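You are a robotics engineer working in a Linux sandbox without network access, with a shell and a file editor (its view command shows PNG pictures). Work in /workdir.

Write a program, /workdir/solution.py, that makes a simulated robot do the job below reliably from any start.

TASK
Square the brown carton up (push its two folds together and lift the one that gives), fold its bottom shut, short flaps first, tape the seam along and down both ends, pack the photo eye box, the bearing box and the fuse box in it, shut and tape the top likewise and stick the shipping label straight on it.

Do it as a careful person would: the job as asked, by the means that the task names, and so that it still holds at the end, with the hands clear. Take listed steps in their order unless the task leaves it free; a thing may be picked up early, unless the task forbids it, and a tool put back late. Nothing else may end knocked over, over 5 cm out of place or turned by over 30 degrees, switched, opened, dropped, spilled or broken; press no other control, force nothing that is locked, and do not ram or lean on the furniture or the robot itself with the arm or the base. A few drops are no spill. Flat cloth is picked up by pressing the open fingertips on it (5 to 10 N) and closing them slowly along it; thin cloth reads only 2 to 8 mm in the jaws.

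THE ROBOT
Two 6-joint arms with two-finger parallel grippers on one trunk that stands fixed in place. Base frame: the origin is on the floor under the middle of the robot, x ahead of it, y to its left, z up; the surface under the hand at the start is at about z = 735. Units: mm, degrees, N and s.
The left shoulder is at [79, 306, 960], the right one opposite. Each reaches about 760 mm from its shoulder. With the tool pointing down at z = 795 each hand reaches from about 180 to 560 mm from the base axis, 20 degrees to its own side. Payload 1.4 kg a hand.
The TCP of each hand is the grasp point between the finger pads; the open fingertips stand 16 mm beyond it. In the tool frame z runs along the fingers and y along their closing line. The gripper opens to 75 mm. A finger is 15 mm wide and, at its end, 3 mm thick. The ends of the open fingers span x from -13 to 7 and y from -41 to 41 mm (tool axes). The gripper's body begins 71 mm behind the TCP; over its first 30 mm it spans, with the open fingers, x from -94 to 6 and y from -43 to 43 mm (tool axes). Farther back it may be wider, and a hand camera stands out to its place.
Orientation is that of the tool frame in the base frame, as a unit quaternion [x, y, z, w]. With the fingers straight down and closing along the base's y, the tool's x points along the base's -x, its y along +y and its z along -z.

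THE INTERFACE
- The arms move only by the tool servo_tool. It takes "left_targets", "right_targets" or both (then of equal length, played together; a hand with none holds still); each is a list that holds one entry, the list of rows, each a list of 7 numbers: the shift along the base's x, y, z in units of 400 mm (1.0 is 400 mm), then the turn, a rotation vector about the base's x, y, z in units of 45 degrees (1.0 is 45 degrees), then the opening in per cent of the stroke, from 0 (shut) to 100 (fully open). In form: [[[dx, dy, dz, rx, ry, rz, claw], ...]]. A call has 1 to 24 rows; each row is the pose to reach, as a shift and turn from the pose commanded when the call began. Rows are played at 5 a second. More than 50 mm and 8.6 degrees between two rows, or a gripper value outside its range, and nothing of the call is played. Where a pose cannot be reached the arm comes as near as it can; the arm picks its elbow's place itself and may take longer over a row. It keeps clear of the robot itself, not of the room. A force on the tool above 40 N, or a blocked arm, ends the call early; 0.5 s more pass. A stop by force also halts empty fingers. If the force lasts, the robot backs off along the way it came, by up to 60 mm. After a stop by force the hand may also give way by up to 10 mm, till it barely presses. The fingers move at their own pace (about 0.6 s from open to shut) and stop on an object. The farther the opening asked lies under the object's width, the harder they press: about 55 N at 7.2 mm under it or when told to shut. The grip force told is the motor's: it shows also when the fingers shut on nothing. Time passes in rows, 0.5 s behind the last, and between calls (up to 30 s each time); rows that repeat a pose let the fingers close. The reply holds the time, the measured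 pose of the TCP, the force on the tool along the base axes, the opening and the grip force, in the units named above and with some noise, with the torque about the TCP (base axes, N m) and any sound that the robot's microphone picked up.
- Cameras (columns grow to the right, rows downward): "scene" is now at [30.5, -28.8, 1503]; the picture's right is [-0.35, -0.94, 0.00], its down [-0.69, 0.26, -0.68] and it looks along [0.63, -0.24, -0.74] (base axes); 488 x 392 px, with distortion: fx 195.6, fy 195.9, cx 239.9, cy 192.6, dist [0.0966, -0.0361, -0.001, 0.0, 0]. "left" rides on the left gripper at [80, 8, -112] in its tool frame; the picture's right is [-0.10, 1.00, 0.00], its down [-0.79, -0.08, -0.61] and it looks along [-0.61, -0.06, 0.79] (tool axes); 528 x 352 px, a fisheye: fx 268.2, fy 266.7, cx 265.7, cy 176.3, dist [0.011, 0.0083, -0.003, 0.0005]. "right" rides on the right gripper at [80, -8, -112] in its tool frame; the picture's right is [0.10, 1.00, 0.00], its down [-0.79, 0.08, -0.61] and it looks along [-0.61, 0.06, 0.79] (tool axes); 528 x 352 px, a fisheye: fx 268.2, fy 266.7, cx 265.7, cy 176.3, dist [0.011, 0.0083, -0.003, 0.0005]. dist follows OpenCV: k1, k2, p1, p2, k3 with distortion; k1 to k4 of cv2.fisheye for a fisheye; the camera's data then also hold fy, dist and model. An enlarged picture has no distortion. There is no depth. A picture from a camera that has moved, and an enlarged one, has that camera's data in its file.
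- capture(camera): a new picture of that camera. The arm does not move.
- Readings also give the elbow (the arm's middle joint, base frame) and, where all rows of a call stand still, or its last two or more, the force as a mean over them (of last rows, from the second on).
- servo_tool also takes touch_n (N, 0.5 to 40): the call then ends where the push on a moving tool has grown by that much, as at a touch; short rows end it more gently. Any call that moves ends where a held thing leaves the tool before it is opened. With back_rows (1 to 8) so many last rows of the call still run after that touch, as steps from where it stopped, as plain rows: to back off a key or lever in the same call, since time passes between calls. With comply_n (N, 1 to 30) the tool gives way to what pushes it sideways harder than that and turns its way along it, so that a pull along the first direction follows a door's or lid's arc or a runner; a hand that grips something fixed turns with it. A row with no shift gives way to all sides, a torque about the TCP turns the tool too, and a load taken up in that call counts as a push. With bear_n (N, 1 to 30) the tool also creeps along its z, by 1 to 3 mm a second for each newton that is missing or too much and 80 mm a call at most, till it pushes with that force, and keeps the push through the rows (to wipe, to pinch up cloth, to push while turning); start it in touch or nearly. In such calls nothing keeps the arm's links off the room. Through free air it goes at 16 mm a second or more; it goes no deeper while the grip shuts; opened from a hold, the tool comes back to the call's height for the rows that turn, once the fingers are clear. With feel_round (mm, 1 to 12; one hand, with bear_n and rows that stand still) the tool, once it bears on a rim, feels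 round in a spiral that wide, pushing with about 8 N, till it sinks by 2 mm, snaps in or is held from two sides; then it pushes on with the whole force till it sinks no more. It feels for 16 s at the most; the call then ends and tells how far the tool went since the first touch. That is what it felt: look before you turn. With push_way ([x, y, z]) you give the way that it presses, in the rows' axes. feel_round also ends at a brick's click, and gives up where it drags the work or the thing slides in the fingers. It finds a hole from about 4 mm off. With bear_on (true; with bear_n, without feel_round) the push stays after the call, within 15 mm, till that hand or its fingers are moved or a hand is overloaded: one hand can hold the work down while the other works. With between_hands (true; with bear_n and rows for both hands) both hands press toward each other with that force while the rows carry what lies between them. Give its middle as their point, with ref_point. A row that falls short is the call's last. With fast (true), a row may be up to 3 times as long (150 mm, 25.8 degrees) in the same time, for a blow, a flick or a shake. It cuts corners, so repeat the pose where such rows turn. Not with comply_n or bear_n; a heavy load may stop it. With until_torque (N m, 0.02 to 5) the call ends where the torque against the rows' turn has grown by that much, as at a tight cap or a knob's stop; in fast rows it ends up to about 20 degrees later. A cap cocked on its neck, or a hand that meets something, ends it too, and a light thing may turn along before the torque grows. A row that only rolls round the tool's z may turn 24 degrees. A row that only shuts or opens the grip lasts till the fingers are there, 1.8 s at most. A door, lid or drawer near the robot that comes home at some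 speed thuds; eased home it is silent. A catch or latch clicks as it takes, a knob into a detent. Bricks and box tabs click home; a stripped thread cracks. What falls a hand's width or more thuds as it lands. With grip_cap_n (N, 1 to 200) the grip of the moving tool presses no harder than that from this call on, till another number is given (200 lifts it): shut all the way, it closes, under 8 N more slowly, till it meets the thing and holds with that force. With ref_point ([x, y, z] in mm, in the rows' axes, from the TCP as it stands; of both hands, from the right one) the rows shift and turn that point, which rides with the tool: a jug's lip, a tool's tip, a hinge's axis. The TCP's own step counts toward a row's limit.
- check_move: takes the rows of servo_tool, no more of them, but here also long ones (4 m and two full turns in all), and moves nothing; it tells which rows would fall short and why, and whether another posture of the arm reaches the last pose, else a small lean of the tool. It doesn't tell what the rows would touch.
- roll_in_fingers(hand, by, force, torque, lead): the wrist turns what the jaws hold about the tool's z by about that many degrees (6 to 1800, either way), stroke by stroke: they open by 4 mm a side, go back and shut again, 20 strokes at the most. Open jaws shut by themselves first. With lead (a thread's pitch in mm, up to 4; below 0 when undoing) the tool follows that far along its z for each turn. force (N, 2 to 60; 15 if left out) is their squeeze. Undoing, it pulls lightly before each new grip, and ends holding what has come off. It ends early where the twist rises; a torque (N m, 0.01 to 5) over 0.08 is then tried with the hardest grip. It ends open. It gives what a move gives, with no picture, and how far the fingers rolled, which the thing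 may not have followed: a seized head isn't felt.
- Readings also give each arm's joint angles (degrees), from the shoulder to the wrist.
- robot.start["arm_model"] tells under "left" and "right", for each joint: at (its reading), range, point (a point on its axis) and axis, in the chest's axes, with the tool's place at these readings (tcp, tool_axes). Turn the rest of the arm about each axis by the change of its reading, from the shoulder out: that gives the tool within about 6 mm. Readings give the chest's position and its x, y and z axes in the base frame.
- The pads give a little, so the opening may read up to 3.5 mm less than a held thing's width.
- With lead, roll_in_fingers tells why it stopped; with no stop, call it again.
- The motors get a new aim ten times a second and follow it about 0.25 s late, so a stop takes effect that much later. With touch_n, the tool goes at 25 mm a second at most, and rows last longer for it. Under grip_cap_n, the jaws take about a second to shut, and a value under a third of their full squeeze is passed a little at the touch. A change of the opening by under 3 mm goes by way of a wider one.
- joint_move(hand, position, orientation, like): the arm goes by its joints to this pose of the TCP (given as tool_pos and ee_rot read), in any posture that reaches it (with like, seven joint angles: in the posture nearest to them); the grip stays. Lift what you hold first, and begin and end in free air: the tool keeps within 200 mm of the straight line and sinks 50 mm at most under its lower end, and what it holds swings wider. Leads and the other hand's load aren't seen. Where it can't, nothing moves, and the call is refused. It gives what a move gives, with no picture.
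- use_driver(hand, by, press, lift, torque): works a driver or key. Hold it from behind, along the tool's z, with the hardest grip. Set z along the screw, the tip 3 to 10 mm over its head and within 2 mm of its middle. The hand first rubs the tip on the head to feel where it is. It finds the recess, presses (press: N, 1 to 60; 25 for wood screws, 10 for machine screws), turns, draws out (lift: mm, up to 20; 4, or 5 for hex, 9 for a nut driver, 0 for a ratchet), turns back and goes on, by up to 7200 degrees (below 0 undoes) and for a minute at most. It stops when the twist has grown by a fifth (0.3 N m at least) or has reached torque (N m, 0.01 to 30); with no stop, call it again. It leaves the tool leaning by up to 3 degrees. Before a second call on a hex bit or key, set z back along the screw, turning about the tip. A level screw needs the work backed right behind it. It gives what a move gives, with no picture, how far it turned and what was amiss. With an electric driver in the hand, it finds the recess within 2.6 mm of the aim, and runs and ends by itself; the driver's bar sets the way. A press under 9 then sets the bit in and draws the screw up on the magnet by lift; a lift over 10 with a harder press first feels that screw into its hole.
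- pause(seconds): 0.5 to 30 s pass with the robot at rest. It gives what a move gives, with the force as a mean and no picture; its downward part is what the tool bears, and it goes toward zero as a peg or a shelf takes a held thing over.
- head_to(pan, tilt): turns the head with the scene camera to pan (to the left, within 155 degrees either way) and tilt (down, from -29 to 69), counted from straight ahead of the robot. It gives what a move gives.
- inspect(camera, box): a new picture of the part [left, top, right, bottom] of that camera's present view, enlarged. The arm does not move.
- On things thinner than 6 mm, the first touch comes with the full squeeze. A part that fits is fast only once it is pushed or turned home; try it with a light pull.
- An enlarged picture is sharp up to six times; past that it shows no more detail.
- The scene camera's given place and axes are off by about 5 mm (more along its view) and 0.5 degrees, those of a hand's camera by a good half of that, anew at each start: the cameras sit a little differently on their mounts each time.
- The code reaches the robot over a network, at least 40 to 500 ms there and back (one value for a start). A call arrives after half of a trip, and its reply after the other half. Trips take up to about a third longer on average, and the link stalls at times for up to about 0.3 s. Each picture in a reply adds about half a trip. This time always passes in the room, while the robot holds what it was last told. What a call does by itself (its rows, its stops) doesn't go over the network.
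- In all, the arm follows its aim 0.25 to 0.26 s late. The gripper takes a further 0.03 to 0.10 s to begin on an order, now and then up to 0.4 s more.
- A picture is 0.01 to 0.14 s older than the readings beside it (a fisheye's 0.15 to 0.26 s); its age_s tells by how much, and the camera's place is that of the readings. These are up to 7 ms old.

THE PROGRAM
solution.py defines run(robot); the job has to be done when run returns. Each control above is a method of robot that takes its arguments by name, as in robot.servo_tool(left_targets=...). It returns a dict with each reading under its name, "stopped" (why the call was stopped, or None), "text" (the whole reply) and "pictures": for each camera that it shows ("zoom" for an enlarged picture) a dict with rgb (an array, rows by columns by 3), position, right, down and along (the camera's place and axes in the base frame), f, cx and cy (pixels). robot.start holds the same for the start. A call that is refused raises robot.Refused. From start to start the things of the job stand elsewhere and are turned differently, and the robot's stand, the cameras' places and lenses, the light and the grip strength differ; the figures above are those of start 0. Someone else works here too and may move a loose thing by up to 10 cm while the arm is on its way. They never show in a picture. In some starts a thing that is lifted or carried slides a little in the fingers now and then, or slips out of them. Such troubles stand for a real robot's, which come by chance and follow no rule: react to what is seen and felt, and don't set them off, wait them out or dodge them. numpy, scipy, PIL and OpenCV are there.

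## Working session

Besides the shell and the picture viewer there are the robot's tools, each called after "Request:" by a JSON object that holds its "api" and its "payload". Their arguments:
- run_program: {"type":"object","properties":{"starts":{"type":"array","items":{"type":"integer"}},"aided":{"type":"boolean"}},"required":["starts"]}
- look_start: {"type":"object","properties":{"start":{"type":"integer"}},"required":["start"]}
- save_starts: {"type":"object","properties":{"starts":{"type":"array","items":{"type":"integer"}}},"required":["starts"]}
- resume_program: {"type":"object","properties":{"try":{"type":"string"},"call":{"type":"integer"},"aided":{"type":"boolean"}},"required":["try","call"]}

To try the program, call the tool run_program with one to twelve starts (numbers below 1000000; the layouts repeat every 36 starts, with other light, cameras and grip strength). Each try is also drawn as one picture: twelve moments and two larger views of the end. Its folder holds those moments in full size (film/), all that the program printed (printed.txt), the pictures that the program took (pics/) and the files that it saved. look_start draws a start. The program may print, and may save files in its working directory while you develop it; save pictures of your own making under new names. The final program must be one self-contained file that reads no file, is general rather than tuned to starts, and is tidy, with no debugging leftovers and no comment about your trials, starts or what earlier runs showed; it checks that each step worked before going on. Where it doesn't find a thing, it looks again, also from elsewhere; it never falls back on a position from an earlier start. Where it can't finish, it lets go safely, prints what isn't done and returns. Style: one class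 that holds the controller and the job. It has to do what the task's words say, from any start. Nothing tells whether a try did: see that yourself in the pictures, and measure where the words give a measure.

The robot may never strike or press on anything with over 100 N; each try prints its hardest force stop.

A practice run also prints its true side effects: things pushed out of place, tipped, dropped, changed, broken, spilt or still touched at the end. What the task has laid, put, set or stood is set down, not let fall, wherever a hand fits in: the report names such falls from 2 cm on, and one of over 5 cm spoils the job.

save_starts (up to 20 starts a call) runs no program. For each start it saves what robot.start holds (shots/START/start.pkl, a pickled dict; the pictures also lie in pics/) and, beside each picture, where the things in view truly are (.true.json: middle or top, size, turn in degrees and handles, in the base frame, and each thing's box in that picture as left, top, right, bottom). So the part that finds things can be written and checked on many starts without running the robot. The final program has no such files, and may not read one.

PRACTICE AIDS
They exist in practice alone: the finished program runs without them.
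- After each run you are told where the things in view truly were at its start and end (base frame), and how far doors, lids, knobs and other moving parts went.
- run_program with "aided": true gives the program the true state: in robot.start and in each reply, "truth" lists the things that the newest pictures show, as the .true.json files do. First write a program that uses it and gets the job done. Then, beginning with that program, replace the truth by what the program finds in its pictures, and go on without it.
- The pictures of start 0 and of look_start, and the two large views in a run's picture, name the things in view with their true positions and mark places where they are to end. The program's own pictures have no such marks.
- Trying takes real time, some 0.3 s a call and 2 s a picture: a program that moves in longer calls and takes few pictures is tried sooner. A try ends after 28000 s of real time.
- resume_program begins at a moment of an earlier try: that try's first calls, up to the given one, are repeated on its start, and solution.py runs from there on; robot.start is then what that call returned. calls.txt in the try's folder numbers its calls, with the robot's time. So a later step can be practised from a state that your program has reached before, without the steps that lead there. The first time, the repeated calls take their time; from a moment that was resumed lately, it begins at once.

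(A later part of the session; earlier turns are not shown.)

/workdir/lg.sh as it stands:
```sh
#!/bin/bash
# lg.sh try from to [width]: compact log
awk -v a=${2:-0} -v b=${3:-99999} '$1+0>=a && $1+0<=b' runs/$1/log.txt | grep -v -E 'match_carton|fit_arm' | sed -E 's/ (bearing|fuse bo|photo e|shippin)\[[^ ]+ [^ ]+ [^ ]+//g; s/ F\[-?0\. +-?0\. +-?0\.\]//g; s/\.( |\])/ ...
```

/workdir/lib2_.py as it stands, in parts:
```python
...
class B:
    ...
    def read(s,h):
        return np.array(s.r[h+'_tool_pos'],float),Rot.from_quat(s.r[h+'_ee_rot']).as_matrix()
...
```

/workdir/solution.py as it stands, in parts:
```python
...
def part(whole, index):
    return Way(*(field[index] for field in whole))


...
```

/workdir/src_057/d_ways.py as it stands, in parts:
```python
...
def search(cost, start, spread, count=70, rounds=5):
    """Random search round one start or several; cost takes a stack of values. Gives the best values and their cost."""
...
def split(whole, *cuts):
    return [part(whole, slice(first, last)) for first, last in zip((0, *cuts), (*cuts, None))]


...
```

```bash
cd /workdir; ./lg.sh 059_start2043 150 186 130 | grep -E "break_open|let_go|STOP|trim|measure" | head; python - <<'EOF'
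import glob,re
out=[]
for f in sorted(glob.glob('runs/05[1-7]_start*/log.txt')):
    L=open(f).read().split('\n')
    i=next((k for k,l in enumerate(L) if '==== 5' in l),None)
    if i is None: continue
    m=re.search(r'\b[lr]w=(\d+)',L[i-1]); b=re.search(r'Bw=(\d+)',L[i-1])
    a=int(m[1]) if m else 180-int(b[1]) if b else None
    if a: out.append((a,f[5:8],int(f.split('start')[1].split('/')[0])%36))
out.sort(); print(len(out),out[:10],out[-4:]); print([o for o in out if o[2]==27])
EOF
```

```text
 153 401 16 measure: 0 [359.9 -264.8 -90.9] Bw=178 brown c[356, -271, 737]y-91t0 lw=2
 160 434 25 measure: 0 [359.8 -264.9 -90.9] Bw=178 brown c[356, -271, 737]y-91t0 lw=2
 165 459 32 STOP servo_tool stopped in row 8 (left hand): the force on the tool passed its limit at 40 N
 167 461 32 let_go RuntimeError: stopped in row 8 (left hand): the force on the tool passed its limit at 40 N
 173 478 33 measure_corner: 2.2 [360 -264.8 -90.8] Bw=178 brown c[356, -271, 737]y-91t0 lw=2
 180 512 41 measure: 0 [359.4 -265 -90.8] Bw=178 brown c[355, -272, 737]y-91t0 lw=2
72 [(66, '057', 27), (67, '051', 27), (82, '053', 29), (84, '053', 8), (85, '052', 13), (86, '054', 28), (87, '053', 1), (87, '053', 28), (87, '056', 12), (88, '051', 1)] [(95, '051', 26), (98, '057', 26), (99, '052', 22), (99, '054', 26)]
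[(66, '057', 27), (67, '051', 27)]
```

```bash
cd /workdir && ls && diff -r src src_055 | head -150
```

```text
L.py
__pycache__
a1.py
a10.py
a2.py
a3.py
a4.py
a5.py
a6.py
a7.py
a8.py
a8b.py
a9.py
b1.py
c1.py
c2.py
c3.py
c4.py
c5.py
c6.py
c7.py
c8.py
c9.py
cams.pkl
dev.py
dry.py
e1.py
e2.py
e3.py
e4.py
e46.py
e5.py
ed.py
fin.py
fin2.py
fin3.py
fin4.py
fin5.py
g1.py
g2.py
g3.py
g4.py
gs.py
hand.pkl
harness.py
hs.py
kin.py
kin0.py
last.sh
layouts.pkl
lg.sh
lib0.py
lib1.py
lib2.py
lib2_.py
lib3.py
mk.sh
mk_old.sh
mont.py
mv.py
ov.sh
p1.py
p2.py
p3.py
pics
q1.py
q2.py
q3.py
q4.py
q5.py
q6.py
q7.py
runs
s1.txt
s2.txt
same.py
shots
sim.py
smoke.py
solution.py
src
src_039
src_040
src_042
src_045
src_046
src_051
src_052
src_053
src_054
src_055
src_057
start0
sum.py
t.py
t1.py
t2.py
t3.py
t4.py
t5.py
t6.py
t_far.py
t_in.py
t_in2.py
tb.py
v
vis0.py
wrap1.py
x0.py
x1.py
x_bend.py
x_body.py
x_far.py
x_hold.py
x_sq.py
x_twice.py
z1.py
z10.py
z2.py
z3.py
z4.py
z5.pkl
z5.py
z6.py
z7.py
z8.pkl
z8.py
z9.py
diff -r src/b_see.py src_055/b_see.py
8d7
< BROWN_LIGHT = .2                                     # what the carton's walls add to log(R/B) of things in it
diff -r src/e_arms.py src_055/e_arms.py
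179,180c179,180
<     def trim(self, hand, whole, axes, within, most):
<         """The joints stick: shifts a way, by up to most, till it ends right along these axes. Gives that shift."""
---
>     def trim(self, hand, whole, axes, within):
>         """The joints stick: repeats a way till it ends right along these axes. Gives the shift that this took."""
187c187
<             offset = np.clip(offset - gain * miss, -most, most)
---
>             offset = np.clip(offset - gain * miss, -8 * within, 8 * within)
diff -r src/f_look.py src_055/f_look.py
269c269
<                  for cost, style in styles(dict.fromkeys(range(0, 360, 30), 0), {0: 0, 15: 0, 28: 2}, {90: 0, -90: 0})]
---
>                  for cost, style in styles(dict.fromkeys(range(0, 360, 30), 0), {0: 0, 20: 1})]
274d273
<         view['chroma'] -= BROWN_LIGHT
diff -r src/g_job.py src_055/g_job.py
47c47
<         offset = self.trim(hand, part(down, [-1]), 1, 4, 11) if 5 < length(self.miss(hand, down)) < 14 else shift()
---
>         offset = self.trim(hand, part(down, [-1]), 1, 4) if 5 < length(self.miss(hand, down)) < 14 else shift()
80c80
<         offset = self.trim(hand, part(phases[0], [-3]), X + Y, 3, 24)
---
>         offset = self.trim(hand, part(phases[0], [-3]), X + Y, 3)
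341,342c341,342
<         self.follow({'left': plans['left'][2], 'right': part(plans['right'][0], [-1])}, 2)
<         rise = self.trim('right', plans['right'][2], Z, .9, 7.2)
---
>         self.follow({'left': plans['left'][2], 'right': part(plans['right'][0], [-1])}, 6)
>         rise = self.trim('right', plans['right'][2], Z, .9)
486c486
<             offset = self.trim('right', part(behind, [-1]), 1, 6, 48)
---
>             offset = self.trim('right', part(behind, [-1]), 1, 6)
503c503
<             first_part = moved(self.trim('right', part(far_edge, [-1]), 1, 8, 64), first_part)
---
>             first_part = moved(self.trim('right', part(far_edge, [-1]), 1, 8), first_part)
```

```bash
cd /workdir && cat mk.sh && wc -l src/*
```

```text
#!/bin/bash
# mk.sh [upto] [try call]  -> development build;  mk.sh final -> clean build
if [ "$1" = final ]; then cat src/*.py > solution.py; exit; fi
R=None; [ -n "$2" ] && R="('$2', $3)"
(echo "import os; os.environ['OPENBLAS_NUM_THREADS']='1'"; cat src/*.py; echo "UPTO, RESUME = ${1:-99}, $R"; cat harness.py; [ -n "$X" ] && cat $X) > solution.py; python -m py_compile solution.py && echo built
   158 src/a_geo.py
   187 src/b_see.py
   158 src/c_shapes.py
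   502 src/d_ways.py
   335 src/e_arms.py
   278 src/f_look.py
   527 src/g_job.py
   189 src/h_pack.py
  2334 total
```

```bash
cd /workdir && python - <<'E'
p='src/g_job.py'
s=open(p).read()
old="'right': part(plans['right'][0], [-1])}, 2)"
assert s.count(old)==1
open(p,'w').write(s.replace(old,"'right': part(plans['right'][0], [-1])}, 6)"))
E
./mk.sh final && python -m py_compile solution.py && rm -rf src_060 && cp -r src src_060 && cp solution.py solution_060.txt
grep -n -i -E "truth|pickle|open\(|import os|debug|TODO" solution.py; python -m pyflakes solution.py 2>/dev/null | head; tail -20 solution.py
```

```text
1942:            elif not self.break_open(plans):
1952:    def break_open(self, plans):
                ('lay it on end', self.lay_on_end),
                ('set it upright', self.set_upright),
                *((f'pack the {name}', lambda name=name: self.pack(name)) for name in BOXES),
                *shut('top'),
                ('put the tape gun back', self.return_gun),
                ('lay the label on', self.lay_label),
                ('press the label on', self.press_label)]

    def run(self):
        steps = self.steps()
        try:
            while steps:
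                self.retry(steps[0][1], tries=6)
                del steps[0]
        except self.troubles as trouble:
            print(f'Stopped: {trouble}. Not done:', '; '.join(name for name, _ in steps))


def run(robot):
    Packer(robot).run()
```

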